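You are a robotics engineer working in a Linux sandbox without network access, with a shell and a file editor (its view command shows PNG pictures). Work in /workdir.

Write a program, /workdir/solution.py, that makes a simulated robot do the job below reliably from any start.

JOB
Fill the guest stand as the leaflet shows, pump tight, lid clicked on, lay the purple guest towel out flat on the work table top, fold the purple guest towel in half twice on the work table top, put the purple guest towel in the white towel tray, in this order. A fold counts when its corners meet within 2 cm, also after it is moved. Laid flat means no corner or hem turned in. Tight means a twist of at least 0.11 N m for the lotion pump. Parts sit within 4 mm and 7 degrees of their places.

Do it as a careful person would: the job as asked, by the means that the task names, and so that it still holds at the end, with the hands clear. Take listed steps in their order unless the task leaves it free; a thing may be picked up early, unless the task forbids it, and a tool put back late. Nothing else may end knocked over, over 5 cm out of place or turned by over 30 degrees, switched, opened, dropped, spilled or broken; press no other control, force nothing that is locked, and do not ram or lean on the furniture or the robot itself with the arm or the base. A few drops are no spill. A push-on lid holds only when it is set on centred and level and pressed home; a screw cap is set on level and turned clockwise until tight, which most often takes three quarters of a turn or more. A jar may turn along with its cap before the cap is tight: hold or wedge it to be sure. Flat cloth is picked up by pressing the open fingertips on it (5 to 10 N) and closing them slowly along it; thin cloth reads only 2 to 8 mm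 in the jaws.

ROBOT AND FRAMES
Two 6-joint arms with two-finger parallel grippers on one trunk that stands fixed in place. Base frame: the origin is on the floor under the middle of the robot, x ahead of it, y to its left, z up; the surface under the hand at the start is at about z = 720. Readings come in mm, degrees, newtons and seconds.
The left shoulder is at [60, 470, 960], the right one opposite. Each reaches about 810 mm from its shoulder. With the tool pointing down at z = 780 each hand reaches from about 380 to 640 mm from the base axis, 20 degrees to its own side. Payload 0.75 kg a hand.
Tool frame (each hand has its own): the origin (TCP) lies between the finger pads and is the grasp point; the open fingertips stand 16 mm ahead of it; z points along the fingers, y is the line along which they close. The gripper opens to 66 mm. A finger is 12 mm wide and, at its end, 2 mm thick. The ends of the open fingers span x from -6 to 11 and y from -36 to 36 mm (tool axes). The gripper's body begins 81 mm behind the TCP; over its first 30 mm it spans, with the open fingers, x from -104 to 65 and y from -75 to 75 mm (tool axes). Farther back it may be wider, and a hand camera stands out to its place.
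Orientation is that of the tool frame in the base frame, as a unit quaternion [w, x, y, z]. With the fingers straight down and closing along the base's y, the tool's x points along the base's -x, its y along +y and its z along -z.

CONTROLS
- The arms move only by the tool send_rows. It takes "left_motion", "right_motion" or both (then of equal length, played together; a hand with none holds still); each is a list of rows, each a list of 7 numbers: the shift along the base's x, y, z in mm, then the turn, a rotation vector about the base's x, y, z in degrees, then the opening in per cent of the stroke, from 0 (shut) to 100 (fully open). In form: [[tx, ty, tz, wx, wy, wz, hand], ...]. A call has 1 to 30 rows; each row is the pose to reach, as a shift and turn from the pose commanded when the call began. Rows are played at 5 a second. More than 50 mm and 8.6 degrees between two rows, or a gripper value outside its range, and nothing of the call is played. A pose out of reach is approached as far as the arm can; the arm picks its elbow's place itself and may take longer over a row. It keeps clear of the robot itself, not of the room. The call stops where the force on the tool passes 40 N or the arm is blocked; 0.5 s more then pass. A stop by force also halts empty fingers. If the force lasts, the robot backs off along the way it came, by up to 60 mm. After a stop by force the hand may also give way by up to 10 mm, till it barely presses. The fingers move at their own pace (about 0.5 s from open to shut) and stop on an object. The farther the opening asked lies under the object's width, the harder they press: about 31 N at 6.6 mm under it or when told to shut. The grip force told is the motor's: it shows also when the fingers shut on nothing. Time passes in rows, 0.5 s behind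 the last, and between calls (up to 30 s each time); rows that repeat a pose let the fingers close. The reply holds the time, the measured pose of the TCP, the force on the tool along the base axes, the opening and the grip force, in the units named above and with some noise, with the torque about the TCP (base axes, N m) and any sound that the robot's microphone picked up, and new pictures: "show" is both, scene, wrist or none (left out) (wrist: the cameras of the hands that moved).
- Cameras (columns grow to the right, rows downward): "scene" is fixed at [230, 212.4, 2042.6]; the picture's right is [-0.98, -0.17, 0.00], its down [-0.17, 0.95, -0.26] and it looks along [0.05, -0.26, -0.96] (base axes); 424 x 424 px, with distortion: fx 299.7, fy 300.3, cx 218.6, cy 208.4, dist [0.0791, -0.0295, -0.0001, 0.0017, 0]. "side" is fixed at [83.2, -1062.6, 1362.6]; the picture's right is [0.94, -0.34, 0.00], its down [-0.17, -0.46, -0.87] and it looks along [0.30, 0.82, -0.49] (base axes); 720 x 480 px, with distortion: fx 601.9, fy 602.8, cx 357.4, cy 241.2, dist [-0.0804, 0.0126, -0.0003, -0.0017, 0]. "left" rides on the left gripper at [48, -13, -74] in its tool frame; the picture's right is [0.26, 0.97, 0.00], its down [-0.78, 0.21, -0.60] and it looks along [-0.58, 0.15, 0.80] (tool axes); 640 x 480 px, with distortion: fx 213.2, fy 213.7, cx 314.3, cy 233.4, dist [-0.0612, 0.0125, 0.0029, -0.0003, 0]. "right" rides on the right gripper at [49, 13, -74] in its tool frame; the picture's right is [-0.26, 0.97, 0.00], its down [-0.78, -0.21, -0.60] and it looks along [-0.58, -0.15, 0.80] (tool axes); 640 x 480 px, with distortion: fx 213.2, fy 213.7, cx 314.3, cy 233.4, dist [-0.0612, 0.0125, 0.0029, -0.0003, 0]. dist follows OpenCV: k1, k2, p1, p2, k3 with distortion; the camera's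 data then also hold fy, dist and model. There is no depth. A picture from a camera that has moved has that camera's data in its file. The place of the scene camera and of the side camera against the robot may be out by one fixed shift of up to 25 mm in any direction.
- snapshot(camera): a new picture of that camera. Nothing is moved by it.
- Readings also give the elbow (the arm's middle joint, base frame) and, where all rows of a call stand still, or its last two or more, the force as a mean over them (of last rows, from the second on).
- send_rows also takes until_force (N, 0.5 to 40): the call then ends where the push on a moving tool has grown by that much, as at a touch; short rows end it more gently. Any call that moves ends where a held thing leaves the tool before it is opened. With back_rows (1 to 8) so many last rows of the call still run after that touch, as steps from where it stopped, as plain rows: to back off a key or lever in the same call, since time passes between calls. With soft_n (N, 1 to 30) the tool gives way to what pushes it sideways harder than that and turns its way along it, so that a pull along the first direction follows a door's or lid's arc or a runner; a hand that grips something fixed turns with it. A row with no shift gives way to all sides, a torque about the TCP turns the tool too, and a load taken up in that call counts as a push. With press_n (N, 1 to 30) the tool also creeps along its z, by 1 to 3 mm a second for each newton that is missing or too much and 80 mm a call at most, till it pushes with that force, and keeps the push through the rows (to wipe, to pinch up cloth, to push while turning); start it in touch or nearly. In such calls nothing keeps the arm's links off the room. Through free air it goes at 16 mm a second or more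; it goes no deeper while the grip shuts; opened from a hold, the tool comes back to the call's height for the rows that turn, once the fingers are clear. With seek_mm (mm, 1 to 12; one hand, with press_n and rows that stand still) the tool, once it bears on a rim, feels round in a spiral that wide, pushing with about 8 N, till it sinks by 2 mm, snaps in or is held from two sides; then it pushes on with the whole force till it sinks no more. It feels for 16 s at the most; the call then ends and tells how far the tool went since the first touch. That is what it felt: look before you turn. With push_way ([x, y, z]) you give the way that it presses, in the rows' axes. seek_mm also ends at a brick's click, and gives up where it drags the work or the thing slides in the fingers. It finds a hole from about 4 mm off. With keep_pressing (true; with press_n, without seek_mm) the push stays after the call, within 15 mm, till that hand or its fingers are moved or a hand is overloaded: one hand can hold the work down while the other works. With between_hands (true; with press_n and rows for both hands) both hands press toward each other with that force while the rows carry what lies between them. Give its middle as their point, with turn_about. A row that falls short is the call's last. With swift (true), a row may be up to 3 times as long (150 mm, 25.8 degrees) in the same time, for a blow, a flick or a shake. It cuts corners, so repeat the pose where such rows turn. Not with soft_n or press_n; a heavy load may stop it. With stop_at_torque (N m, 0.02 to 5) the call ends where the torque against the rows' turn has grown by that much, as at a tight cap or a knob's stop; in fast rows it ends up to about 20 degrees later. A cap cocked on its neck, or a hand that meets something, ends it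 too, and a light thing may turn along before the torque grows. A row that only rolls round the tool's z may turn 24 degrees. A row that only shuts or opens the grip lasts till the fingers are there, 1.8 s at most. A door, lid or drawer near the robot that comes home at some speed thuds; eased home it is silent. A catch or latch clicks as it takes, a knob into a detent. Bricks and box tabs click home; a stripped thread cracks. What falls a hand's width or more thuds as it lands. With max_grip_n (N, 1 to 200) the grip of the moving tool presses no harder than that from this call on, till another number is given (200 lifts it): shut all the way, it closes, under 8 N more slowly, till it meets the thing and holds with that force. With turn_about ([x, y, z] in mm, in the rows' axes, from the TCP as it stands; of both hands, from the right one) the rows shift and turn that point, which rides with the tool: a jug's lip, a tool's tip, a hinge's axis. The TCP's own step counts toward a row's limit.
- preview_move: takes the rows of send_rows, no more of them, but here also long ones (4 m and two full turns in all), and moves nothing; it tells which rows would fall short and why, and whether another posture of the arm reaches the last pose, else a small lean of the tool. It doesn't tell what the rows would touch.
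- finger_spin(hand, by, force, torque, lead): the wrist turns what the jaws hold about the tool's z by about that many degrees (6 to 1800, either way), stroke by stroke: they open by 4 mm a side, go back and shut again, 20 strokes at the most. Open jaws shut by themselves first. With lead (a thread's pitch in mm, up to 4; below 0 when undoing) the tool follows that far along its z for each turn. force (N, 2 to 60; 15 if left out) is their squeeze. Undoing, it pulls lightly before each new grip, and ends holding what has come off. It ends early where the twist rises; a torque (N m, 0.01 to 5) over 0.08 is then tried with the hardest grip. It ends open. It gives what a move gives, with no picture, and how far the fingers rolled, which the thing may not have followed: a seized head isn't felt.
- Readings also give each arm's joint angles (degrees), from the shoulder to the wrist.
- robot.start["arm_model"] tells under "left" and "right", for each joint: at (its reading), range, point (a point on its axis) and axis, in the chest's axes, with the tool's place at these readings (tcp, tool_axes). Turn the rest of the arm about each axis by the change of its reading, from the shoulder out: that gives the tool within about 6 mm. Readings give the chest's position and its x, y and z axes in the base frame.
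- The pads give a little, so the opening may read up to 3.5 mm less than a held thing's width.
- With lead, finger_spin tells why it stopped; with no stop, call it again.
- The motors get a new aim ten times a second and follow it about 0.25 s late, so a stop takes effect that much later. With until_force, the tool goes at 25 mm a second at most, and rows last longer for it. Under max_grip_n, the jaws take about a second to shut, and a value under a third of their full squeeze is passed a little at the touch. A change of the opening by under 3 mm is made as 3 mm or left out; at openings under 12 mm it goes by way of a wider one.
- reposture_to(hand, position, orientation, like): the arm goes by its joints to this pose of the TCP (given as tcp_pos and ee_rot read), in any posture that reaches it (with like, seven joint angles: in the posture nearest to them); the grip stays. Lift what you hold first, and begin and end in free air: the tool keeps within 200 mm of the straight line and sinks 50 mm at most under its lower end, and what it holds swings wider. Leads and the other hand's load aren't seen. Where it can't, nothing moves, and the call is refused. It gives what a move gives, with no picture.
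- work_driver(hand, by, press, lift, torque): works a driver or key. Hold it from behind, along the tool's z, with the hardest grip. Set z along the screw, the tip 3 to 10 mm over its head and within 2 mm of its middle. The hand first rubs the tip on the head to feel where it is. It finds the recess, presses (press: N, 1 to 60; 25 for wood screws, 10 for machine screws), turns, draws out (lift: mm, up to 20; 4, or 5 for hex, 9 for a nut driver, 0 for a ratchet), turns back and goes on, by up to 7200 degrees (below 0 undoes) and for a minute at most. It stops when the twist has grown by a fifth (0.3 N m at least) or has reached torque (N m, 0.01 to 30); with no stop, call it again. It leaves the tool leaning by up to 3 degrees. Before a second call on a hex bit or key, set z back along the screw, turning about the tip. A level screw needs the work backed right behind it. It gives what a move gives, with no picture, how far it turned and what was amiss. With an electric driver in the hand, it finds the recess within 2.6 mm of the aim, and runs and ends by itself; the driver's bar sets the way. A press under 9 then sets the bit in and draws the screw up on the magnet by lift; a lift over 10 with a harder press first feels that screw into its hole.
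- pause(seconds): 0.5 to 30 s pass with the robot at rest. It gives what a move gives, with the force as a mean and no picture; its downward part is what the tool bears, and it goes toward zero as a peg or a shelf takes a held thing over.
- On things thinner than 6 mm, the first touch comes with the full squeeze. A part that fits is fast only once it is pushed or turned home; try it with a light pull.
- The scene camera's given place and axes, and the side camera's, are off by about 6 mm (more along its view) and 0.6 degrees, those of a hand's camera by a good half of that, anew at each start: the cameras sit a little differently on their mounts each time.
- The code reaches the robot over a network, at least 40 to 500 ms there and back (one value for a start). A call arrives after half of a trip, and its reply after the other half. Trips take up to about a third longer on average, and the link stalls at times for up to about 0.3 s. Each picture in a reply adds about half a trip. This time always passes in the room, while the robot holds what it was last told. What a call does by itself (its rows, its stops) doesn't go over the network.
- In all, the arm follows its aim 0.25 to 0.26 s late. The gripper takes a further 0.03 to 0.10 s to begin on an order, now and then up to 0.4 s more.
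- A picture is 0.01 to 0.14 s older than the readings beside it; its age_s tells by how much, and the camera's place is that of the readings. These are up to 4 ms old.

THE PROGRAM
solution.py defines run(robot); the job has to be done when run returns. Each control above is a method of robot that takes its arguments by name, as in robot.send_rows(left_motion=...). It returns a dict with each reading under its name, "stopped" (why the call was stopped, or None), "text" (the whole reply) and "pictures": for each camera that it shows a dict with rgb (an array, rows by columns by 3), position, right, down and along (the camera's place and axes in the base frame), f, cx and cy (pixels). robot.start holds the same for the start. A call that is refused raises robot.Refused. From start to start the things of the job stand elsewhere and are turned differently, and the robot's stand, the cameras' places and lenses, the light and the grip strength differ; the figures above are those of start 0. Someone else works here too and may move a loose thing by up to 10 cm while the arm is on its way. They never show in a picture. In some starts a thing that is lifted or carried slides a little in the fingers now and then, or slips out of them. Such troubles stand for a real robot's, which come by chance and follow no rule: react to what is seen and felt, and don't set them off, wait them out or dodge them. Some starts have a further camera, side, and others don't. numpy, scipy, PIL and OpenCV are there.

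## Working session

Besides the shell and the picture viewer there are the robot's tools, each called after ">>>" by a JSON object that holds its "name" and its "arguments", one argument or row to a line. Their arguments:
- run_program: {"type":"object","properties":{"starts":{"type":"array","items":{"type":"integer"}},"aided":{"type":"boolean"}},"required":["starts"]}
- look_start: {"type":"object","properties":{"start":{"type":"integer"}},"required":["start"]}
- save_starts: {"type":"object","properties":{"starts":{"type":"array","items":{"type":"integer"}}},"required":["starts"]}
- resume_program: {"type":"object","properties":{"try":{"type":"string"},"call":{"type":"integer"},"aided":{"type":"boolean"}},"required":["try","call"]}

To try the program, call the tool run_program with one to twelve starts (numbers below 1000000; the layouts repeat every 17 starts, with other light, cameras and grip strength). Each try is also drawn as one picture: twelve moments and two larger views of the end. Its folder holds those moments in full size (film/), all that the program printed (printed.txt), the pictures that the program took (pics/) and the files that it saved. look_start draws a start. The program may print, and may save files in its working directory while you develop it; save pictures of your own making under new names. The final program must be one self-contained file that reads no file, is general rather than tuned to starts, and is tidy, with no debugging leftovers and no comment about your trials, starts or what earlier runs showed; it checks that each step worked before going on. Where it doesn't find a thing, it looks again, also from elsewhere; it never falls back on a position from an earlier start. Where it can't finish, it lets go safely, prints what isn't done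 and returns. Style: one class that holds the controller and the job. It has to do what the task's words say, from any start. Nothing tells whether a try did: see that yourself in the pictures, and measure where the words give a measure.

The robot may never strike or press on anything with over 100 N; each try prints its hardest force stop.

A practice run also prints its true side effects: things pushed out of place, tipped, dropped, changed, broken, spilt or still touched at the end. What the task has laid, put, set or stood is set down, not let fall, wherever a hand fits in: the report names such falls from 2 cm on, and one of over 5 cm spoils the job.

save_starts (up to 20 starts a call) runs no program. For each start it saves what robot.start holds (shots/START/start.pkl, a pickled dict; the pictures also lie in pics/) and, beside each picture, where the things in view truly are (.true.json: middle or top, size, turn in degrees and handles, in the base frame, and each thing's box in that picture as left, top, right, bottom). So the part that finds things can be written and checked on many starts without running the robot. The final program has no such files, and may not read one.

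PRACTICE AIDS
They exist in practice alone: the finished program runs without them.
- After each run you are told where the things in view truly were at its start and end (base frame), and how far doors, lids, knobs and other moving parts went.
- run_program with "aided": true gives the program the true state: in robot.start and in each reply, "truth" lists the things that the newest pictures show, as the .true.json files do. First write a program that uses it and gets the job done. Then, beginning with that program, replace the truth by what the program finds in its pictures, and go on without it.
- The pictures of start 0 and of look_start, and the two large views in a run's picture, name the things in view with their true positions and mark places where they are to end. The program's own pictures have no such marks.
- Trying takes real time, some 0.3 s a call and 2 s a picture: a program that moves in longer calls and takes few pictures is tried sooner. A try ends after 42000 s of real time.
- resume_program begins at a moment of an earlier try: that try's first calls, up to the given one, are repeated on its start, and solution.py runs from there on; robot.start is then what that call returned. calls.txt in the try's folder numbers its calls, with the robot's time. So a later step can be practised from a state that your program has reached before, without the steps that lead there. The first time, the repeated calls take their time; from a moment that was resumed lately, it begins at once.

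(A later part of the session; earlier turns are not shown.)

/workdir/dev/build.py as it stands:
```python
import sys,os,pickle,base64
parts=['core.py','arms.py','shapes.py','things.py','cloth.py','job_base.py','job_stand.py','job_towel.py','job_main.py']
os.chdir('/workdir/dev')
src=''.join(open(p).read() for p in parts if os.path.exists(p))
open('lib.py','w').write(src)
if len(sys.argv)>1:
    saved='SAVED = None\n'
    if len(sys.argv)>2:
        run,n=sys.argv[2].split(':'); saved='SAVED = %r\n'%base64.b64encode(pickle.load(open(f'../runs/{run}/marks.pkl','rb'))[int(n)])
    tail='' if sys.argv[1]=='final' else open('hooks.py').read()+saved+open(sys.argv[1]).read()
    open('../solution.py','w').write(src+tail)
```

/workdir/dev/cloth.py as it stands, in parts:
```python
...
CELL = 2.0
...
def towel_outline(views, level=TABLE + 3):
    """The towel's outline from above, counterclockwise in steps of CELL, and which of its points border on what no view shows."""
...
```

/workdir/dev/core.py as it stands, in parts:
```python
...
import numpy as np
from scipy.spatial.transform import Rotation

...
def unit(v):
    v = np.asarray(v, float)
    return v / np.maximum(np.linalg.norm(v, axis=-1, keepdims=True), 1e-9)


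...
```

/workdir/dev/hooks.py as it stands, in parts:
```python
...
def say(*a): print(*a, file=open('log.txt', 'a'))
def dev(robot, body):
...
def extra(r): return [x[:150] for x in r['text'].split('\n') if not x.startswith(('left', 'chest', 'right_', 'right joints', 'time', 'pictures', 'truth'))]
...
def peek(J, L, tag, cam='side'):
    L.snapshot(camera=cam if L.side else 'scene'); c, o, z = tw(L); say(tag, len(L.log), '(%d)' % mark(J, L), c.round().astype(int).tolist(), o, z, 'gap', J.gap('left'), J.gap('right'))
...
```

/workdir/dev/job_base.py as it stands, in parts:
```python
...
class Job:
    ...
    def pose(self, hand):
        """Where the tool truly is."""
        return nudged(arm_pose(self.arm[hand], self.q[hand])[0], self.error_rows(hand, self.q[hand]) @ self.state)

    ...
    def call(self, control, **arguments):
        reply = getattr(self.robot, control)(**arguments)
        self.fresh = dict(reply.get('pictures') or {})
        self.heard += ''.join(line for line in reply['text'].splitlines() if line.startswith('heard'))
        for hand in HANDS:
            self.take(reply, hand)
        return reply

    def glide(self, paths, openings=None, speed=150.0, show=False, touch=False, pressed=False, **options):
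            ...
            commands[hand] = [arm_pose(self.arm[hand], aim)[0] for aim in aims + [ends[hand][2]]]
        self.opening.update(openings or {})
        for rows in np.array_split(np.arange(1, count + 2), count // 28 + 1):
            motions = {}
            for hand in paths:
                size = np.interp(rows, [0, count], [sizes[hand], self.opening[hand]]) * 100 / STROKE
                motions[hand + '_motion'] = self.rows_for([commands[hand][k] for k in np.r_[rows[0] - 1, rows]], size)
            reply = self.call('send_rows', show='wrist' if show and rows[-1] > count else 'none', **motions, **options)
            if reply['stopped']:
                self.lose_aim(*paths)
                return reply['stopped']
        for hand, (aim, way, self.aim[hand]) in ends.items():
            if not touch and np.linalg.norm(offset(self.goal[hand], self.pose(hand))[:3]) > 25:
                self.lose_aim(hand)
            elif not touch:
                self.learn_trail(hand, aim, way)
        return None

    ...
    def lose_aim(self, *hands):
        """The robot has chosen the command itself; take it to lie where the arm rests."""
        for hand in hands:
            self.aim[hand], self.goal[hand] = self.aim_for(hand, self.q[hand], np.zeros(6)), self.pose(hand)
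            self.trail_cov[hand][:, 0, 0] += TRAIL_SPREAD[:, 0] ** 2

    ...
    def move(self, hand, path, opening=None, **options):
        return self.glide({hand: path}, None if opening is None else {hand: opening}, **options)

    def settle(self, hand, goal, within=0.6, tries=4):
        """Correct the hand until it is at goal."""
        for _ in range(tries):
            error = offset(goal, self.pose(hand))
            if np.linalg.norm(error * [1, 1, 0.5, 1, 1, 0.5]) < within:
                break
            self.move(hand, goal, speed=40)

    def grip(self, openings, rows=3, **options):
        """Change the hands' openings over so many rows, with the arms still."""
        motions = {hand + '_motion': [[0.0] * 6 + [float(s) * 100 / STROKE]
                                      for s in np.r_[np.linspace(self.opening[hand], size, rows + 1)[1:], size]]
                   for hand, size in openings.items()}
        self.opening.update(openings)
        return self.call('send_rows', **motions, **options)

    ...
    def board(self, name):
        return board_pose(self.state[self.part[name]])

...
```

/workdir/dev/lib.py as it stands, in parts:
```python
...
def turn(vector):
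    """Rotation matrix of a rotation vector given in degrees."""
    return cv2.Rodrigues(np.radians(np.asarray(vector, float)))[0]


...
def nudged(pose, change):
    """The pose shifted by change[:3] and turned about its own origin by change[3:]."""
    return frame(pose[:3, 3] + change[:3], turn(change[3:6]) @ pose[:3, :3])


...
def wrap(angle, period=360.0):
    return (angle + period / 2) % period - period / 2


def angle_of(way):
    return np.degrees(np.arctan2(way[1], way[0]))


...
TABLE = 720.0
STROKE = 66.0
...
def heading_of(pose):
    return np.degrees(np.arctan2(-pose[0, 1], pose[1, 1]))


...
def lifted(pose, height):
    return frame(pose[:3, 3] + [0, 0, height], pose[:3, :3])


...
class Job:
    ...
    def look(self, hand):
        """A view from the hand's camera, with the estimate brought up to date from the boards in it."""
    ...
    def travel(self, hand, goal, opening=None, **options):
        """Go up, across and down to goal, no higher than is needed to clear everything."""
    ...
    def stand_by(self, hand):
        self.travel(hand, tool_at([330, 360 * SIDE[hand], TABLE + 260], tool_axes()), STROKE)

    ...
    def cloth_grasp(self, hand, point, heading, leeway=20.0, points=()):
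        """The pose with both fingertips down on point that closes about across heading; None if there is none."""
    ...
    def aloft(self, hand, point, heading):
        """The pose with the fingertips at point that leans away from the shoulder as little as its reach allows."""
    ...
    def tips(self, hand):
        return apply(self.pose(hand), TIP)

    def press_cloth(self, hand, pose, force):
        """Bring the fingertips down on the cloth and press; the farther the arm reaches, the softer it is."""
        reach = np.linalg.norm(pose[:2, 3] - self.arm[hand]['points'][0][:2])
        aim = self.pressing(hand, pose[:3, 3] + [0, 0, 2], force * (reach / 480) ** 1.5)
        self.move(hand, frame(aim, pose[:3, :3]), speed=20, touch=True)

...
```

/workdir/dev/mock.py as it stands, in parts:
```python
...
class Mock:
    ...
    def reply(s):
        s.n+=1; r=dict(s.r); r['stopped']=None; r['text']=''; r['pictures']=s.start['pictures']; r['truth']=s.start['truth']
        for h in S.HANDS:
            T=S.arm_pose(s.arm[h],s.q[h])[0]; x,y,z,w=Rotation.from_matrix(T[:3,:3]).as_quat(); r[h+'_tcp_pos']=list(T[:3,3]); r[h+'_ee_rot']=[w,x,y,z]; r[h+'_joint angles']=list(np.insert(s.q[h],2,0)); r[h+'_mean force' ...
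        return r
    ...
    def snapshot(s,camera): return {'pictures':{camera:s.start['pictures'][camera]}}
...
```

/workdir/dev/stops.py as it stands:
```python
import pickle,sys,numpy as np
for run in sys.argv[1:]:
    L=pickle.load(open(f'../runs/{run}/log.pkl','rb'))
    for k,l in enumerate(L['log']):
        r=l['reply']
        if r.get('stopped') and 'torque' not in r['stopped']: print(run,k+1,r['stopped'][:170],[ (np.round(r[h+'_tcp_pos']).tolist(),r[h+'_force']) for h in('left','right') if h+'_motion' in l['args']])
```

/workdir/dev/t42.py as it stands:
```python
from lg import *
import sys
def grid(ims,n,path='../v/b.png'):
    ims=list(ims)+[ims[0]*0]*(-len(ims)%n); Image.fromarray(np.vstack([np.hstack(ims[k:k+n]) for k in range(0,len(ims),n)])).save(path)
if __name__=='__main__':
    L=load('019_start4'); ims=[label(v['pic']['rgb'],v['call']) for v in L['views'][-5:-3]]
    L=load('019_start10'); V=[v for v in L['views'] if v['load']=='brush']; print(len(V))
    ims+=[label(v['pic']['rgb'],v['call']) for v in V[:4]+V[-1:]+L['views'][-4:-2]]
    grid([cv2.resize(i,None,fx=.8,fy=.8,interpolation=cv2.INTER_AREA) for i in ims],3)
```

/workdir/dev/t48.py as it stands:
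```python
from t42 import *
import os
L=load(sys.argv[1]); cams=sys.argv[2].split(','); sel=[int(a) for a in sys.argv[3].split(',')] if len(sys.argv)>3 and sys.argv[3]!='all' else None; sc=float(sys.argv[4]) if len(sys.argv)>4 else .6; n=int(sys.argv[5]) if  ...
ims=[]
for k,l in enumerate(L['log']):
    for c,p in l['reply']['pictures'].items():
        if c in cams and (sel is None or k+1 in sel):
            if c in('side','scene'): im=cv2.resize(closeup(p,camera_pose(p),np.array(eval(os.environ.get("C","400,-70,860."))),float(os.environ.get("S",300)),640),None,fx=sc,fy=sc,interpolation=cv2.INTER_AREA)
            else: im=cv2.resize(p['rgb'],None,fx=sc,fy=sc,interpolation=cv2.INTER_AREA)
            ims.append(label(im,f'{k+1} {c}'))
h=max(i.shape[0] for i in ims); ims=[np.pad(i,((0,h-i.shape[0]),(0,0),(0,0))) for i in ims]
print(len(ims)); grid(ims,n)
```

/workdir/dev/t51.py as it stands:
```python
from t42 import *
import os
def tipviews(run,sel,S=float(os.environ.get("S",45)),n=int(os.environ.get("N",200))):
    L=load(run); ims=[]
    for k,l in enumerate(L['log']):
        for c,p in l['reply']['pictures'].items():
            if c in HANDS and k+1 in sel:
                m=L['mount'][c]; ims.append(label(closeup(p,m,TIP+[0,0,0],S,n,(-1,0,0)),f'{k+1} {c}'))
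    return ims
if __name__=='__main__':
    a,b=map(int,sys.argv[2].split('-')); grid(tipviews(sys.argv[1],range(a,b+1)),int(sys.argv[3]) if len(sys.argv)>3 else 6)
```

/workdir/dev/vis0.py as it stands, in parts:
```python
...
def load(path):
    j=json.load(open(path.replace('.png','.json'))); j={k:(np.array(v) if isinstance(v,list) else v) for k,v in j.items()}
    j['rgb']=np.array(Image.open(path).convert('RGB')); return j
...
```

View /workdir/v/b.png

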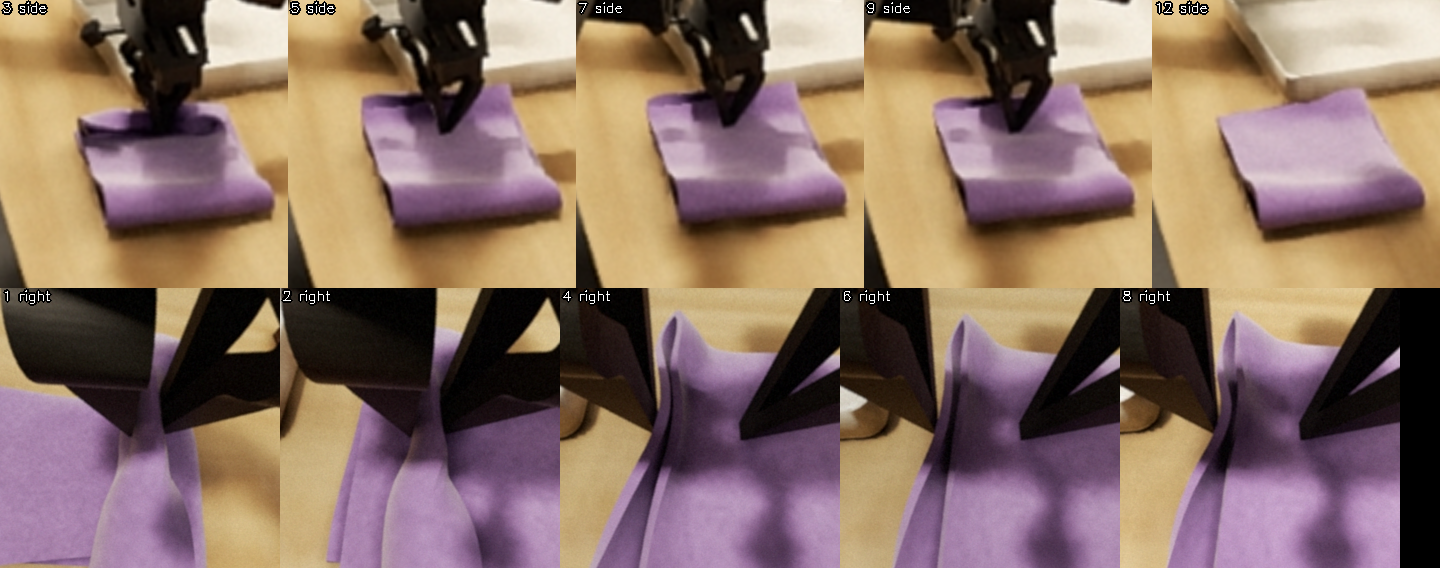

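```bash
cd /workdir/dev
python stops.py 034_start0 032_start0; python - <<'E'
import pickle,numpy as np
L=pickle.load(open('../runs/034_start0/log.pkl','rb'))
for k,l in enumerate(L['log']):
    r=l['reply']
    if 'right_motion' in l['args']: print(k+1,np.round(l['args']['right_motion'][-1]),len(l['args']['right_motion']),r['right_tcp_pos'],r['right_opening'],r['right_finger_force'],r['stopped'])
E
```

```text
2 [ -2. 131. -60.  10.  -4.   1.   0.] 16 [353.0, 60.2, 766.4] 7.8 15.6 None
4 [-1. 15. -1. -0. -0.  0. 64.] 7 [350.7, 76.4, 764.0] 42.1 0.1 None
6 [-5. 20.  7.  1. -0.  1. 64.] 7 [349.4, 91.6, 763.6] 42.1 0.3 None
8 [-4. -4. 64. -1.  1. -0. 64.] 6 [348.0, 88.8, 758.7] 41.9 0.0 None
11 [ 16. -98. 206.  -8.   4.   2. 100.] 11 [363.5, -6.5, 963.8] 63.7 0.1 None
```

```bash
cd /workdir/dev; python - <<'E'
import pickle,numpy as np
L=pickle.load(open('../runs/034_start0/log.pkl','rb'))
for k in (5,7):
    l=L['log'][k]; print(np.round(l['args']['right_motion'],1)); print([x for x in l['reply']['text'].split('\n') if not x.startswith(('truth','chest','pict'))])
print(L['start']['arm_model']['right']['range'] if 'arm_model' in L['start'] else pickle.load(open('../shots/0/start.pkl','rb'))['arm_model']['right']['range'])
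E
```

```text
[[-3.1  1.7 -9.9 -0.8  0.4  0.2 63.6]
 [-3.   6.3 -8.7 -0.8  0.4  0.2 63.6]
 [-2.9 13.3 -6.9 -0.8  0.5  0.4 63.6]
 [-3.3 20.1 -5.1 -0.8  0.5  0.8 63.6]
 [-2.5 25.8 17.8  0.8 -0.4  0.7 63.6]
 [-8.  17.9 -3.7 -0.3  0.2  1.2 63.6]
 [-5.1 20.   7.1  0.6 -0.2  1.2 63.6]]
['time: 357.4', 'left_tcp_pos: [329.4, 352.4, 998.1]', 'left_ee_rot: [-0.001, 0.015, 1.0, 0.009]', 'left_force: [-0.2, 0.1, 0.2]', 'left_wrist_torque: [0.0, -0.13, 0.02]', 'left_opening: 66.0', 'left_finger_force: 0.0', 'left_joint angles: [24.2, -10.6, 0.0, 113.6, -0.9, 77.4, 22.6]', 'left_elbow: [63.2, 468.9, 1265.9]', 'right_tcp_pos: [349.4, 91.6, 763.6]', 'right_ee_rot: [0.004, 0.023, 0.996, 0.09]', 'right_force: [-6.3, -13.4, 2.0]', 'right_wrist_torque: [0.14, -0.03, -0.01]', 'right_opening: 42.1', 'right_finger_force: 0.3', 'right_joint angles: [61.3, 70.2, 0.0, 28.6, 4.6, 71.8, 62.9]', 'right_elbow: [204.9, -205.0, 1005.9]', 'right hand out of reach, approached as far as the arm can: row 4 (row 4: joint 2 at its end (1 is at the shoulder); short by 6.0 mm and 0.0 degrees)', "right joints allow a turn about the tool's z of: [110.0, -230.0]"]
[[ -1.9  -5.7 -14.   -2.1   1.1  -1.   63.6]
 [ -2.9  -2.7   3.2  -2.1   1.2  -0.6  63.6]
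 [ -3.7  -1.   49.5  -0.6   0.5  -0.6  63.6]
 [ -6.1  -3.9  44.7  -2.2   1.3  -0.3  63.6]
 [ -6.1  -3.2  74.   -0.9   0.6  -0.3  63.6]
 [ -4.3  -4.2  63.5  -1.4   0.8  -0.3  63.6]]
['time: 358.4', 'left_tcp_pos: [329.4, 352.4, 998.1]', 'left_ee_rot: [-0.001, 0.015, 1.0, 0.009]', 'left_force: [-0.3, -0.1, -0.7]', 'left_wrist_torque: [-0.02, -0.09, 0.02]', 'left_opening: 66.0', 'left_finger_force: 0.1', 'left_joint angles: [24.2, -10.6, 0.0, 113.6, -0.9, 77.4, 22.6]', 'left_elbow: [63.2, 468.9, 1265.9]', 'right_tcp_pos: [348.0, 88.8, 758.7]', 'right_ee_rot: [0.0, 0.028, 0.996, 0.085]', 'right_force: [-6.7, -12.1, 3.5]', 'right_wrist_torque: [0.12, -0.03, 0.03]', 'right_opening: 41.9', 'right_finger_force: 0.0', 'right_joint angles: [61.3, 70.3, 0.0, 29.3, 4.6, 71.8, 63.4]', 'right_elbow: [204.9, -205.0, 1005.0]', 'right hand out of reach, approached as far as the arm can: row 1 (row 1: joint 2 at its end (1 is at the shoulder); short by 7.0 mm and 1.0 degrees)', "right joints allow a turn about the tool's z of: [110.0, -230.0]"]
[[-175.0, 175.0], [-104.0, 70.0], [0.0, 0.0], [2.0, 178.0], [-175.0, 175.0], [-105.0, 126.0], [-175.0, 175.0]]
```

```bash
cd /workdir/dev; python - <<'E'
import pickle,glob,collections,re
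C=collections.Counter()
for f in sorted(glob.glob('../runs/*/log.pkl'))[8:]:
    try: L=pickle.load(open(f,'rb'))
    except Exception as e: continue
    if not isinstance(L,dict): continue
    t=None
    for k,l in enumerate(L['log']):
        r=l['reply']
        for x in r['text'].split('\n'):
            if 'out of reach' in x: print(f.split('/')[2],k+1,x[55:190],'rows',len(l['args'].get('right_motion',l['args'].get('left_motion'))),round(r['time']-t,1))
            if not x.startswith(('truth','chest','pict','left_','right_','time')): C[re.sub(r'[-\d.]+','#',x)[:70]]+=1
        t=r.get('time',t)
for k,v in C.most_common(25): print(v,k)
E
```

```text
014_start0 55 an: row 7 (row 7: joint 6 at its end (1 is at the shoulder); short by 1.0 mm and 4.0 degrees) rows 9 2.0
014_start0 56 an: row 4 (row 4: joint 6 at its end (1 is at the shoulder); short by 3.0 mm and 7.0 degrees) rows 9 1.4
023_start0 27 n: row 12 (row 12: the arm would meet the other arm; short by 30.0 mm and 3.0 degrees) rows 15 3.0
023_start0 31 n: row 9 (row 9: the arm would meet the other arm; short by 6.0 mm and 1.0 degrees) rows 13 2.3
023_start0 70 n: row 2 (row 2: the arm would meet the robot's body; short by 4.0 mm and 0.0 degrees) rows 6 1.0
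023_start0 72 n: row 1 (row 1: the arm would meet the robot's body; short by 49.0 mm and 4.0 degrees) rows 15 1.0
027_start0 20 n: row 7 (row 7: joint 2 at its end (1 is at the shoulder); short by 5.0 mm and 1.0 degrees) rows 8 2.1
027_start0 21 n: row 4 (row 4: joint 2 at its end (1 is at the shoulder); short by 5.0 mm and 0.0 degrees) rows 6 1.4
027_start0 25 n: row 3 (row 3: joint 2 at its end (1 is at the shoulder); short by 6.0 mm and 1.0 degrees) rows 5 1.3
028_start0 2 n: row 8 (row 8: the arm would meet the other arm; short by 36.0 mm and 2.0 degrees) rows 15 2.2
028_start0 20 an: row 11 (row 11: the arm would meet the robot's body; short by 3.0 mm and 0.0 degrees) rows 12 2.9
028_start0 23 an: row 1 (row 1: the arm would meet the robot's body; short by 9.0 mm and 0.0 degrees) rows 6 1.1
028_start0 26 an: row 1 (row 1: the arm would meet the robot's body; short by 12.0 mm and 0.0 degrees) rows 21 0.8
028_start0 27 an: row 1 (row 1: the arm would meet the robot's body; short by 13.0 mm and 0.0 degrees) rows 18 1.4
028_start0 28 an: row 1 (row 1: the arm would meet the robot's body; short by 13.0 mm and 0.0 degrees) rows 25 1.0
034_start0 6 an: row 4 (row 4: joint 2 at its end (1 is at the shoulder); short by 6.0 mm and 0.0 degrees) rows 7 1.6
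034_start0 8 an: row 1 (row 1: joint 2 at its end (1 is at the shoulder); short by 7.0 mm and 1.0 degrees) rows 6 1.0
3361 right joints allow a turn about the tool's z of: [#, #]
451 left joints allow a turn about the tool's z of: [#, #]
183 stops so far: #, the hardest at # N
182 taken
21 stopped in row # (right hand): the torque grew by the amount asked; th
12 stopped in row # (right hand): the force on the tool passed its limit 
11 the right wrist leant on something, up to # N
9 right hand out of reach, approached as far as the arm can: row # (row 
8 left hand out of reach, approached as far as the arm can: row # (row #
5 stopped in row # (right hand): the held thing left the tool; the comma
4 heard: snap
3 stopped in row # (right hand): the force on the tool changed by as muc
3 stopped in row # (left hand): the held thing left the tool; the comman
2 the right tool went since the first touch: [#, #, #]
2 stopped in row # (right hand): it sank and bears again, or is held fro
1 heard: thud
```

```bash
cd /workdir/dev
python - <<'E'
s=open('job_base.py').read()
s=s.replace("""            if reply['stopped']:
                self.lose_aim(*paths)
                return reply['stopped']
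""","""            if reply['stopped'] or 'out of reach' in reply['text']:
                self.lose_aim(*paths)
                say('  STOP', len(self.robot.log), reply['stopped'], extra(reply))
                return reply['stopped'] or 'the way is out of reach'
""")
open('job_base.py','w').write(s)
import pickle,glob
for f in sorted(glob.glob('../runs/*/log.pkl'))[8:]:
    L=pickle.load(open(f,'rb'))
    if isinstance(L,dict): print(*[f"{f.split('/')[2]}:{k+1}:{x[-8:]}" for k,l in enumerate(L['log']) for x in l['reply']['text'].split('\n') if 'leant' in x],end=' ')
E
cat > e13.py <<'E'
MODE = 'far'
def body(J, L):
    h = 'left'; J.stand_by('right')
    edge, inward, hang, a, b = {'far': ([413., 24], [-1., 0], 115, -10, 44), 'right': ([342., -66], [0, 1.], 150, -12, 44), 'near': ([272., 24], [1., 0], 100, -10, 56), 'left': ([342., 112], [0, -1.], 140, -10, 56)}[MODE]
    edge, inward = np.array(edge), np.array(inward)
    g = J.cloth_grasp(h, edge + (a + b) / 2 * inward, angle_of(inward) + 90, 5); hd = heading_of(g)
    J.travel(h, lifted(g, 60), b - a, show=True); J.settle(h, lifted(g, 35), 3, 2)
    J.press_cloth(h, g, 8); L.snapshot(camera=h); J.grip({h: 27}, 6, show='wrist'); J.grip({h: 0}, 6, show='wrist'); J.move(h, lifted(J.pose(h), 25), speed=40, show=True); peek(J, L, 'held')
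    p = J.tips(h)[:2]; J.move(h, J.aloft(h, np.r_[p + 50 * inward, TABLE + hang + 55], hd), speed=70); peek(J, L, 'up')
    T = J.board('white tray'); by = wrap(heading_of(T), 90); hd += by; w = (turn([0, 0, by])[:2, :2] @ inward); end = T[:2, 3] - w * (hang / 2 - 8)
    J.move(h, J.aloft(h, np.r_[end + w * (hang - 15), TABLE + hang + 55], hd), speed=100); peek(J, L, 'over')
    J.move(h, J.aloft(h, np.r_[end + w * (hang - 15), TABLE + hang + 15], hd), speed=60)
    J.move(h, J.aloft(h, np.r_[end + w * 45, TABLE + 65], hd), speed=60); peek(J, L, 'half')
    J.move(h, J.aloft(h, np.r_[end, TABLE + 20], hd), speed=60, show=True); peek(J, L, 'down')
    J.move(h, nudged(J.goal[h], np.r_[-12 * w, 0, 0, 0, 0]), 44, speed=20, show=True)
    J.move(h, lifted(J.goal[h], 90), show=True); J.call('pause', seconds=5); peek(J, L, 'free')
def run(robot): dev(robot, body)
E
cat > both.sh <<'E'
# usage: both.sh C S tipS [scale] : side peeks + fingertip views of the last run
R=$(ls ../runs | tail -1); echo $R; cat ../runs/$R/log.txt; C=$1 S=$2 python t48.py $R side all ${4:-.36} 6 >/dev/null; cp ../v/b.png ../v/a.png;  S=$3 N=172 python t51.py $R 1-300 8; python -c "
from PIL import Image; a,b=Image.open('../v/a.png'),Image.open('../v/b.png'); c=Image.new('RGB',(max(a.width,b.width),a.height+b.height)); c.paste(a); c.paste(b,(0,a.height)); c.save('../v/b.png')"
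E
python build.py e13.py 034_start0:163
```

```text
                       019_start10:110: to 13 N 019_start10:117: to 33 N 019_start10:118: to 18 N 019_start10:126: to 21 N 019_start10:127: to 15 N 019_start10:129: to 23 N 019_start10:130:p to 9 N 019_start10:138:p to 9 N 019_start10:139: to 10 N 019_start10:140:p to 7 N 019_start10:141:p to 9 N                   
```

>>> {"name": "resume_program", "arguments": {
  "try": "034_start0",
  "call": 163,
  "aided": true
}}

```text
start 0: the program ran to its end; ended at 409 s after 23 calls; force stops 0; side effects: none; picture: runs/035_start0/film.png
truly, at the start (base frame, mm): guest stand middle [510.0, -390.0, 745.0], turned -90.0 degrees; round soap dish middle [369.0, -325.0, 739.0], turned -94.0 degrees; round rose soap middle [304.0, -321.0, 736.0], turned -94.0 degrees; tooth mug middle [365.0, -398.0, 763.0], turned -94.0 degrees; guest toothbrush middle [263.0, -408.0, 736.0], turned -4.0 degrees; lotion flask middle [301.0, -378.0, 763.0], turned -94.0 degrees; cotton wool pot middle [302.0, -439.0, 745.0], turned -94.0 degrees; lotion pump middle [351.0, -479.0, 759.0], turned -94.0 degrees; wooden pot lid middle [478.0, -442.0, 756.0], turned -90.0 degrees; purple guest towel middle [426.0, -70.0, 739.0], its own corners [[344.0, 19.0, 724.0], [419.0, -93.0, 723.0], [344.0, -180.0, 723.0], [556.0, -42.0, 723.0]], 30% lying open; work table top top [600.0, -38.0, 720.0], turned -90.0 degrees; guest towel tray top [456.0, 278.0, 725.0], turned -85.0 degrees; toiletries tray middle [317.0, -397.0, 745.0], turned -94.0 degrees; white towel tray middle [456.0, 278.0, 735.0], turned -85.0 degrees
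truly, at the end (base frame, mm): guest stand middle [510.0, -390.0, 745.0], turned -90.0 degrees; round soap dish middle [369.0, -325.0, 739.0], turned -94.0 degrees; round rose soap middle [304.0, -321.0, 736.0], turned -94.0 degrees; tooth mug middle [365.0, -398.0, 763.0], turned -94.0 degrees; guest toothbrush middle [263.0, -408.0, 736.0], turned -4.0 degrees; lotion flask middle [301.0, -378.0, 763.0], turned -94.0 degrees; cotton wool pot middle [302.0, -439.0, 745.0], turned -94.0 degrees; lotion pump middle [351.0, -479.0, 759.0], turned -94.0 degrees; wooden pot lid middle [478.0, -442.0, 756.0], turned -90.0 degrees; purple guest towel middle [433.0, 239.0, 740.0], its own corners [[320.0, 137.0, 726.0], [391.0, 362.0, 728.0], [389.0, 366.0, 733.0], [327.0, 130.0, 725.0]], 37% lying open; work table top top [600.0, -38.0, 720.0], turned -90.0 degrees; guest towel tray top [456.0, 278.0, 725.0], turned -85.0 degrees; white towel tray middle [456.0, 278.0, 735.0], turned -85.0 degrees; toiletries tray middle [317.0, -397.0, 745.0], turned -94.0 degrees
```

```bash
cd /workdir/dev; sh both.sh 400,150,790. 160 70
```

```text
035_start0
held 10 (173) [[296, 91, 728], [303, 113, 729], [297, 97, 743], [307, 99, 726]] 0.26 779.0 gap 7.8 63.7
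up 12 (175) [[297, 85, 732], [347, 96, 777], [325, 91, 786], [307, 91, 726]] 0.17 909.0 gap 7.8 63.7
over 14 (177) [[317, 126, 727], [387, 357, 775], [366, 351, 786], [327, 128, 723]] 0.24 910.0 gap 7.6 63.7
half 17 (180) [[317, 129, 727], [383, 362, 728], [372, 362, 728], [327, 127, 723]] 0.31 804.0 gap 7.6 63.7
down 19 (182) [[320, 137, 726], [392, 360, 728], [390, 362, 733], [327, 130, 725]] 0.36 781.0 gap 7.6 63.7
free 23 (186) [[320, 137, 726], [391, 362, 728], [389, 366, 733], [327, 130, 725]] 0.37 778.0 gap 43.9 63.7
```

View /workdir/v/b.png

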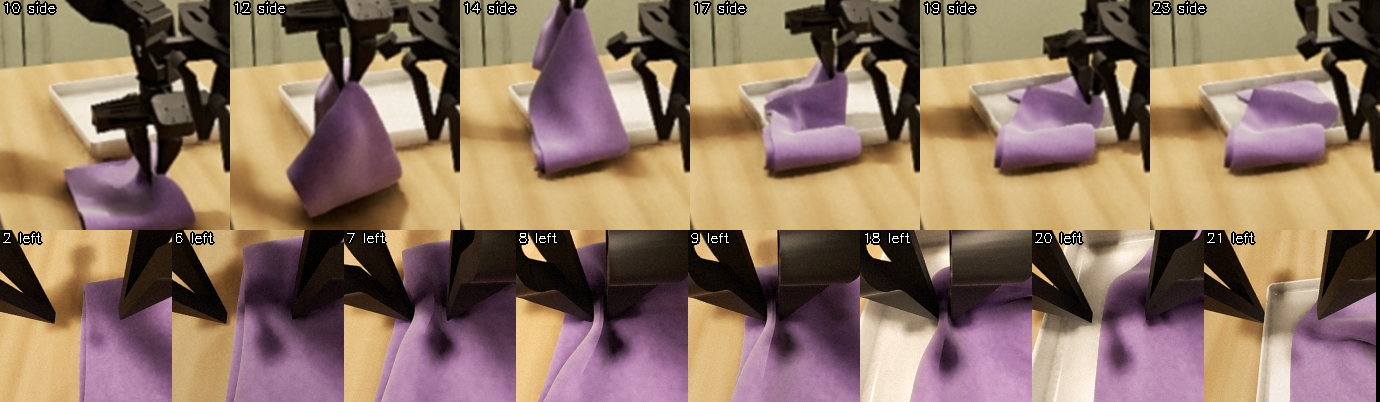

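```bash
cd /workdir/dev; sed -i "s/^MODE = 'far'/MODE = 'right'/" e13.py; python build.py e13.py 034_start0:163
```

```text
(no output)
```

>>> {"name": "resume_program", "arguments": {
  "try": "034_start0",
  "call": 163,
  "aided": true
}}

```text
start 0: the program ran to its end; ended at 410 s after 23 calls; force stops 0; side effects: none; picture: runs/036_start0/film.png
truly, at the start (base frame, mm): guest stand middle [510.0, -390.0, 745.0], turned -90.0 degrees; round soap dish middle [369.0, -325.0, 739.0], turned -94.0 degrees; round rose soap middle [304.0, -321.0, 736.0], turned -94.0 degrees; tooth mug middle [365.0, -398.0, 763.0], turned -94.0 degrees; guest toothbrush middle [263.0, -408.0, 736.0], turned -4.0 degrees; lotion flask middle [301.0, -378.0, 763.0], turned -94.0 degrees; cotton wool pot middle [302.0, -439.0, 745.0], turned -94.0 degrees; lotion pump middle [351.0, -479.0, 759.0], turned -94.0 degrees; wooden pot lid middle [478.0, -442.0, 756.0], turned -90.0 degrees; purple guest towel middle [426.0, -70.0, 739.0], its own corners [[344.0, 19.0, 724.0], [419.0, -93.0, 723.0], [344.0, -180.0, 723.0], [556.0, -42.0, 723.0]], 30% lying open; work table top top [600.0, -38.0, 720.0], turned -90.0 degrees; guest towel tray top [456.0, 278.0, 725.0], turned -85.0 degrees; toiletries tray middle [317.0, -397.0, 745.0], turned -94.0 degrees; white towel tray middle [456.0, 278.0, 735.0], turned -85.0 degrees
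truly, at the end (base frame, mm): guest stand middle [510.0, -390.0, 745.0], turned -90.0 degrees; round soap dish middle [369.0, -325.0, 739.0], turned -94.0 degrees; round rose soap middle [304.0, -321.0, 736.0], turned -94.0 degrees; tooth mug middle [365.0, -398.0, 763.0], turned -94.0 degrees; guest toothbrush middle [263.0, -408.0, 736.0], turned -4.0 degrees; lotion flask middle [301.0, -378.0, 763.0], turned -94.0 degrees; cotton wool pot middle [302.0, -439.0, 745.0], turned -94.0 degrees; lotion pump middle [351.0, -479.0, 759.0], turned -94.0 degrees; wooden pot lid middle [478.0, -442.0, 756.0], turned -90.0 degrees; purple guest towel middle [444.0, 272.0, 739.0], its own corners [[362.0, 343.0, 729.0], [383.0, 363.0, 734.0], [357.0, 337.0, 739.0], [397.0, 344.0, 728.0]], 26% lying open; work table top top [600.0, -38.0, 720.0], turned -90.0 degrees; guest towel tray top [456.0, 278.0, 725.0], turned -85.0 degrees; white towel tray middle [456.0, 278.0, 735.0], turned -85.0 degrees; toiletries tray middle [317.0, -397.0, 745.0], turned -94.0 degrees
```

```bash
cd /workdir/dev; sh both.sh 420,170,810. 170 70
```

```text
036_start0
held 10 (173) [[287, 58, 728], [288, 79, 731], [279, 52, 743], [297, 66, 726]] 0.24 796.0 gap 7.8 63.7
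  STOP 11 None []
up 12 (175) [[283, -12, 773], [302, -15, 757], [263, -15, 811], [309, -28, 751]] 0.1 946.0 gap 7.8 63.7
over 14 (177) [[362, 363, 760], [384, 358, 742], [342, 359, 799], [396, 348, 735]] 0.1 930.0 gap 7.8 63.7
half 17 (180) [[362, 347, 728], [384, 367, 729], [357, 367, 729], [398, 347, 727]] 0.22 802.0 gap 7.8 63.7
down 19 (182) [[362, 341, 730], [384, 362, 734], [357, 335, 738], [398, 342, 728]] 0.25 766.0 gap 8.1 63.7
free 23 (186) [[362, 343, 729], [383, 363, 734], [357, 337, 739], [397, 344, 728]] 0.26 764.0 gap 43.7 63.7
```

View /workdir/v/b.png

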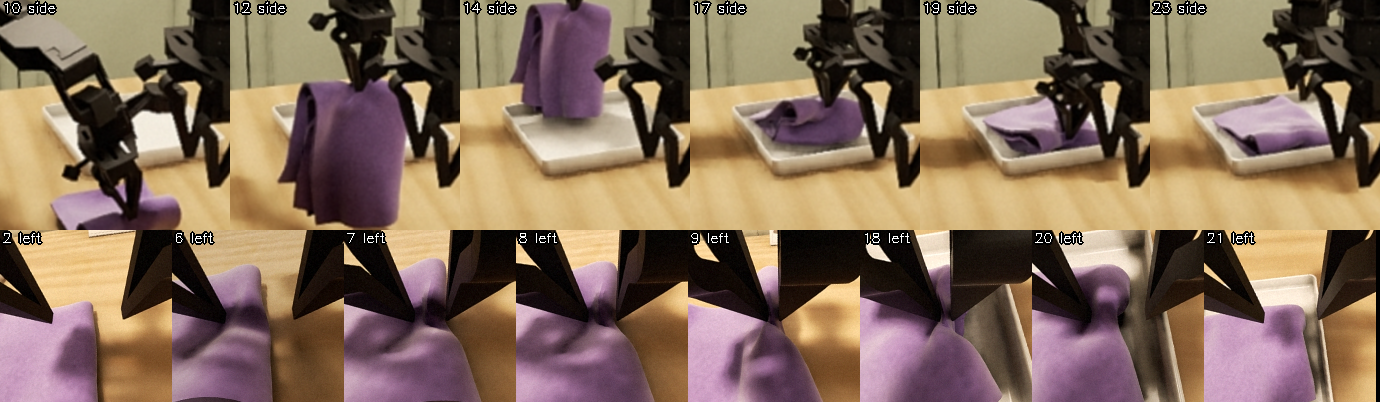

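```bash
cd /workdir/dev
cat >> cloth.py <<'E'


def edge_of(outline, unsure, point, outward, half):
    """The outline's edge that faces outward, within half to either side of point: where it passes point, and which way it faces."""
    axes = np.array([outward, [-outward[1], outward[0]]])
    out, along = ((outline - point) @ axes.T).T
    facing = unit(np.roll(outline, -3, 0) - np.roll(outline, 3, 0)) @ axes[1] > 0.85
    chosen = facing & ~unsure & (np.abs(along) < half) & (np.abs(out) < 110)
    if chosen.sum() * CELL < 0.7 * half:
        return None
    slope, level = theilslopes(out[chosen], along[chosen], method='joint')[:2]
    return point + level * axes[0], unit(axes[0] - slope * axes[1])
E
head -20 core.py; python -c "import scipy; print(scipy.__version__)"
sed -i 's/^from scipy.spatial.transform import Rotation/&\nfrom scipy.stats import theilslopes/' core.py
cat > e14.py <<'E'
def body(J, L):
    h = 'left'; J.stand_by('right'); way = np.array([0., -1]); end = np.array([348., 106])
    g = J.cloth_grasp(h, end, angle_of(way) + 90, 5); J.travel(h, lifted(g, 150), STROKE, show=True)
    o = towel_outline([J.look(h)], TABLE + 6); end, out = edge_of(*o, end, -way, 40); hem, near = edge_of(*o, end + 110 * way, np.array([way[1], -way[0]]), 70) or (None, None); say(end, out, hem, near)
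    way = -out
    g = J.cloth_grasp(h, end + 17 * way, angle_of(way) + 90, 5); J.move(h, lifted(g, 22), 54); J.settle(h, lifted(g, 20), 3, 2); hd = heading_of(g)
    J.press_cloth(h, g, 9); L.snapshot(camera=h); J.grip({h: 0}, 12, show='wrist'); J.move(h, lifted(J.pose(h), 25), speed=40, show=True); peek(J, L, 'held')
    a = J.tips(h)[:2]; drag = 100
    J.move(h, [J.aloft(h, np.r_[a + d * way, TABLE + z], hd) for d, z in ((70 - drag / 2, 80), (140 - drag, 130), (200 - drag, 100))], speed=80, show=True)
    o = towel_outline([J.look(h)], TABLE + 6); E, way = edge_of(*o, a + (310 - drag) * way, way, 40); say(E, way, edge_of(*o, E - 50 * way, np.array([way[1], -way[0]]), 30)); peek(J, L, 'top')
    hd = angle_of(way) + 90
    J.move(h, J.aloft(h, np.r_[E - 50 * way, TABLE + 26], hd), speed=60, show=True); peek(J, L, 'down'); say(J.tips(h))
    J.move(h, J.aloft(h, np.r_[E - 35 * way, TABLE + 26], hd), 42, speed=20, show=True)
    J.move(h, [J.aloft(h, np.r_[E - 20 * way, TABLE + z], hd) for z in (40, 110)], speed=60, show=True); J.call('pause', seconds=4); peek(J, L, 'free')
    cr = E - 175 * way; J.travel(h, J.aloft(h, np.r_[cr, TABLE + 120], hd), STROKE, show=True)
    cr, out = edge_of(*towel_outline([J.look(h)], TABLE + 14), cr, -way, 45); say('crease', cr, out)
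    g = J.cloth_grasp(h, cr - 10 * out, angle_of(out) + 90, 5); hd = heading_of(g)
    J.move(h, lifted(g, 35), 46); J.settle(h, lifted(g, 35), 3, 2); J.move(h, lifted(g, 4), speed=30, touch=True, show=True)
    J.grip({h: 0}, 10, show='wrist'); J.move(h, lifted(J.pose(h), 25), speed=40, show=True); peek(J, L, 'held')
    T = J.board('white tray'); by = wrap(heading_of(T), 90); w = turn([0, 0, by])[:2, 1]; c = T[:2, 3]
    for d, z in ((-130, 70), (-30, 70), (50, 60), (82, 45), (76, 22)):
        J.move(h, J.aloft(h, np.r_[c + d * w, TABLE + z], by), speed=60, show=True); peek(J, L, str(d))
    J.grip({h: 34}, 4, show='wrist'); J.move(h, lifted(J.goal[h], 110), show=True); J.call('pause', seconds=5); peek(J, L, 'free')
def run(robot): dev(robot, body)
E
python build.py e14.py 033_start0:140
```

```text
from types import SimpleNamespace

import cv2
import numpy as np
from scipy.spatial.transform import Rotation


# ---------------------------------------------------------------- geometry

def unit(v):
    v = np.asarray(v, float)
    return v / np.maximum(np.linalg.norm(v, axis=-1, keepdims=True), 1e-9)


def turn(vector):
    """Rotation matrix of a rotation vector given in degrees."""
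    return cv2.Rodrigues(np.radians(np.asarray(vector, float)))[0]


def turn_of(matrix):
1.16.1
```

>>> {"name": "resume_program", "arguments": {
  "try": "033_start0",
  "call": 140,
  "aided": true
}}

```text
start 0: the program ran to its end; ended at 348 s after 9 calls; force stops 0; side effects: guest towel purple is still touched; picture: runs/037_start0/film.png
truly, at the start (base frame, mm): guest stand middle [510.0, -390.0, 745.0], turned -90.0 degrees; round soap dish middle [369.0, -325.0, 739.0], turned -94.0 degrees; round rose soap middle [304.0, -321.0, 736.0], turned -94.0 degrees; tooth mug middle [365.0, -398.0, 763.0], turned -94.0 degrees; guest toothbrush middle [263.0, -408.0, 736.0], turned -4.0 degrees; lotion flask middle [301.0, -378.0, 763.0], turned -94.0 degrees; cotton wool pot middle [302.0, -439.0, 745.0], turned -94.0 degrees; lotion pump middle [351.0, -479.0, 759.0], turned -94.0 degrees; wooden pot lid middle [478.0, -442.0, 756.0], turned -90.0 degrees; purple guest towel middle [426.0, -70.0, 739.0], its own corners [[344.0, 19.0, 724.0], [419.0, -93.0, 723.0], [344.0, -180.0, 723.0], [556.0, -42.0, 723.0]], 30% lying open; work table top top [600.0, -38.0, 720.0], turned -90.0 degrees; guest towel tray top [456.0, 278.0, 725.0], turned -85.0 degrees; toiletries tray middle [317.0, -397.0, 745.0], turned -94.0 degrees; white towel tray middle [456.0, 278.0, 735.0], turned -85.0 degrees
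truly, at the end (base frame, mm): guest stand middle [510.0, -390.0, 745.0], turned -90.0 degrees; round soap dish middle [369.0, -325.0, 739.0], turned -94.0 degrees; round rose soap middle [304.0, -321.0, 736.0], turned -94.0 degrees; tooth mug middle [365.0, -398.0, 763.0], turned -94.0 degrees; guest toothbrush middle [263.0, -408.0, 736.0], turned -4.0 degrees; lotion flask middle [301.0, -378.0, 763.0], turned -94.0 degrees; cotton wool pot middle [302.0, -439.0, 745.0], turned -94.0 degrees; lotion pump middle [351.0, -479.0, 759.0], turned -94.0 degrees; wooden pot lid middle [478.0, -442.0, 756.0], turned -90.0 degrees; purple guest towel middle [350.0, -78.0, 749.0], its own corners [[284.0, -38.0, 836.0], [278.0, -223.0, 737.0], [277.0, -221.0, 723.0], [315.0, 26.0, 822.0]], 35% lying open; work table top top [600.0, -38.0, 720.0], turned -90.0 degrees; guest towel tray top [456.0, 278.0, 725.0], turned -85.0 degrees; toiletries tray middle [317.0, -397.0, 745.0], turned -94.0 degrees; white towel tray middle [456.0, 278.0, 735.0], turned -85.0 degrees
CRASH TypeError('cannot unpack non-iterable NoneType object')
```

```bash
cd /workdir/dev; sh both.sh 390,120,770. 170 80
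```

```text
037_start0
[348.  115.7] [0. 1.] [278.    5.7] [-1.  0.]
held 8 (148) [[288, 104, 765], [281, -231, 738], [279, -229, 723], [314, 121, 742]] 0.48 784.0 gap 6.4 66.0
Traceback (most recent call last):
  File "solution.py", line 1750, in dev
    try: body(J, L)
         ~~~~^^^^^^
  File "solution.py", line 1785, in body
    o = towel_outline([J.look(h)], TABLE + 6); E, way = edge_of(*o, a + (310 - drag) * way, way, 40); say(E, way, edge_of(*o, E - 50 * way, np.array([way[1], -way[0]]), 30)); peek(J, L, 'top')
                                               ^^^^^^
TypeError: cannot unpack non-iterable NoneType object
```

View /workdir/v/b.png

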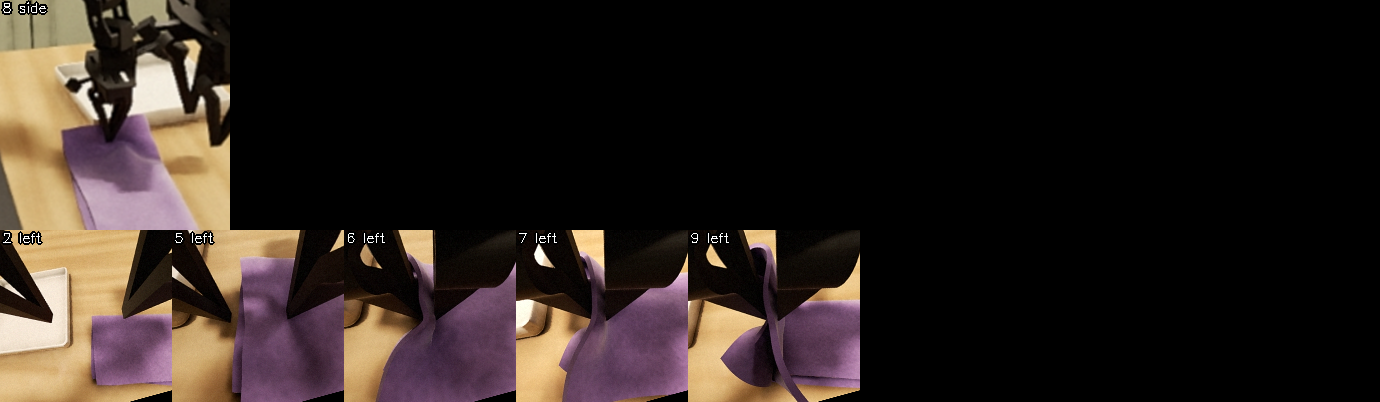

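```bash
cd /workdir/dev; python - <<'E'
s=open('e14.py').read()
a=s.index("    a = J.tips(h)[:2]; drag"); b=s.index("way, way, 40); say(E")
s=s[:a]+"""    a = J.tips(h)[:2] - 90 * way
    J.move(h, [J.aloft(h, np.r_[a + d * way, TABLE + z], hd) for d, z in ((80, 65), (0, 65), (60, 120), (130, 125), (190, 95))], speed=80, show=True)
    o = towel_outline([J.look(h)], TABLE + 6); E, way = edge_of(*o, a + 300 * """+s[b:]
open('e14.py','w').write(s)
E
python build.py e14.py 033_start0:140
```

```text
(no output)
```

>>> {"name": "resume_program", "arguments": {
  "try": "033_start0",
  "call": 140,
  "aided": true
}}

```text
start 0: the program ran to its end; ended at 403 s after 38 calls; force stops 0; side effects: none; picture: runs/038_start0/film.png
truly, at the start (base frame, mm): guest stand middle [510.0, -390.0, 745.0], turned -90.0 degrees; round soap dish middle [369.0, -325.0, 739.0], turned -94.0 degrees; round rose soap middle [304.0, -321.0, 736.0], turned -94.0 degrees; tooth mug middle [365.0, -398.0, 763.0], turned -94.0 degrees; guest toothbrush middle [263.0, -408.0, 736.0], turned -4.0 degrees; lotion flask middle [301.0, -378.0, 763.0], turned -94.0 degrees; cotton wool pot middle [302.0, -439.0, 745.0], turned -94.0 degrees; lotion pump middle [351.0, -479.0, 759.0], turned -94.0 degrees; wooden pot lid middle [478.0, -442.0, 756.0], turned -90.0 degrees; purple guest towel middle [426.0, -70.0, 739.0], its own corners [[344.0, 19.0, 724.0], [419.0, -93.0, 723.0], [344.0, -180.0, 723.0], [556.0, -42.0, 723.0]], 30% lying open; work table top top [600.0, -38.0, 720.0], turned -90.0 degrees; guest towel tray top [456.0, 278.0, 725.0], turned -85.0 degrees; toiletries tray middle [317.0, -397.0, 745.0], turned -94.0 degrees; white towel tray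 middle [456.0, 278.0, 735.0], turned -85.0 degrees
truly, at the end (base frame, mm): guest stand middle [510.0, -390.0, 745.0], turned -90.0 degrees; round soap dish middle [369.0, -325.0, 739.0], turned -94.0 degrees; round rose soap middle [304.0, -321.0, 736.0], turned -94.0 degrees; tooth mug middle [365.0, -398.0, 763.0], turned -94.0 degrees; guest toothbrush middle [263.0, -408.0, 736.0], turned -4.0 degrees; lotion flask middle [301.0, -378.0, 763.0], turned -94.0 degrees; cotton wool pot middle [302.0, -439.0, 745.0], turned -94.0 degrees; lotion pump middle [351.0, -479.0, 759.0], turned -94.0 degrees; wooden pot lid middle [478.0, -442.0, 756.0], turned -90.0 degrees; purple guest towel middle [461.0, 292.0, 737.0], its own corners [[389.0, 219.0, 740.0], [396.0, 201.0, 740.0], [394.0, 201.0, 728.0], [395.0, 227.0, 749.0]], 27% lying open; work table top top [600.0, -38.0, 720.0], turned -90.0 degrees; guest towel tray top [456.0, 278.0, 725.0], turned -85.0 degrees; white towel tray middle [456.0, 278.0, 735.0], turned -85.0 degrees; toiletries tray middle [317.0, -397.0, 745.0], turned -94.0 degrees
```

```bash
cd /workdir/dev; sh both.sh 390,120,770. 170 80
```

```text
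038_start0
[348.  115.7] [0. 1.] [278.    5.7] [-1.  0.]
held 10 (150) [[286, 107, 762], [282, -230, 738], [280, -228, 723], [314, 123, 735]] 0.49 781.0 gap 6.4 66.0
[ 337.6 -142. ] [ 0. -1.] (array([277.1, -92. ]), array([-1., -0.]))
top 12 (152) [[282, -33, 830], [290, -135, 738], [288, -133, 723], [318, 31, 809]] 0.3 847.0 gap 6.4 66.0
down 14 (154) [[283, -118, 757], [293, -149, 738], [291, -147, 723], [305, -64, 749]] 0.27 786.0 gap 6.4 66.0
[341.2 -91.9 747.2]
free 18 (158) [[280, -133, 736], [291, -153, 735], [289, -150, 723], [288, -127, 744]] 0.27 754.0 gap 41.6 66.0
crease [337.6  34.8] [0.1 1. ]
held 24 (164) [[279, -122, 736], [288, -142, 735], [288, -139, 723], [287, -115, 743]] 0.24 784.0 gap 8.5 66.0
-130 26 (166) [[384, 60, 736], [389, 38, 735], [388, 41, 723], [394, 66, 743]] 0.22 814.0 gap 8.5 66.0
-30 28 (168) [[399, 124, 744], [407, 104, 736], [405, 107, 723], [406, 131, 762]] 0.24 812.0 gap 8.5 66.0
50 30 (170) [[393, 203, 740], [399, 185, 739], [397, 185, 728], [399, 212, 749]] 0.24 798.0 gap 8.5 66.0
82 32 (172) [[387, 228, 740], [393, 210, 739], [391, 210, 728], [394, 237, 749]] 0.25 781.0 gap 8.5 66.0
76 34 (174) [[387, 228, 740], [393, 210, 740], [391, 209, 728], [394, 236, 749]] 0.25 768.0 gap 8.5 66.0
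free 38 (178) [[389, 219, 740], [396, 201, 740], [394, 201, 728], [395, 227, 749]] 0.27 761.0 gap 33.6 66.0
```

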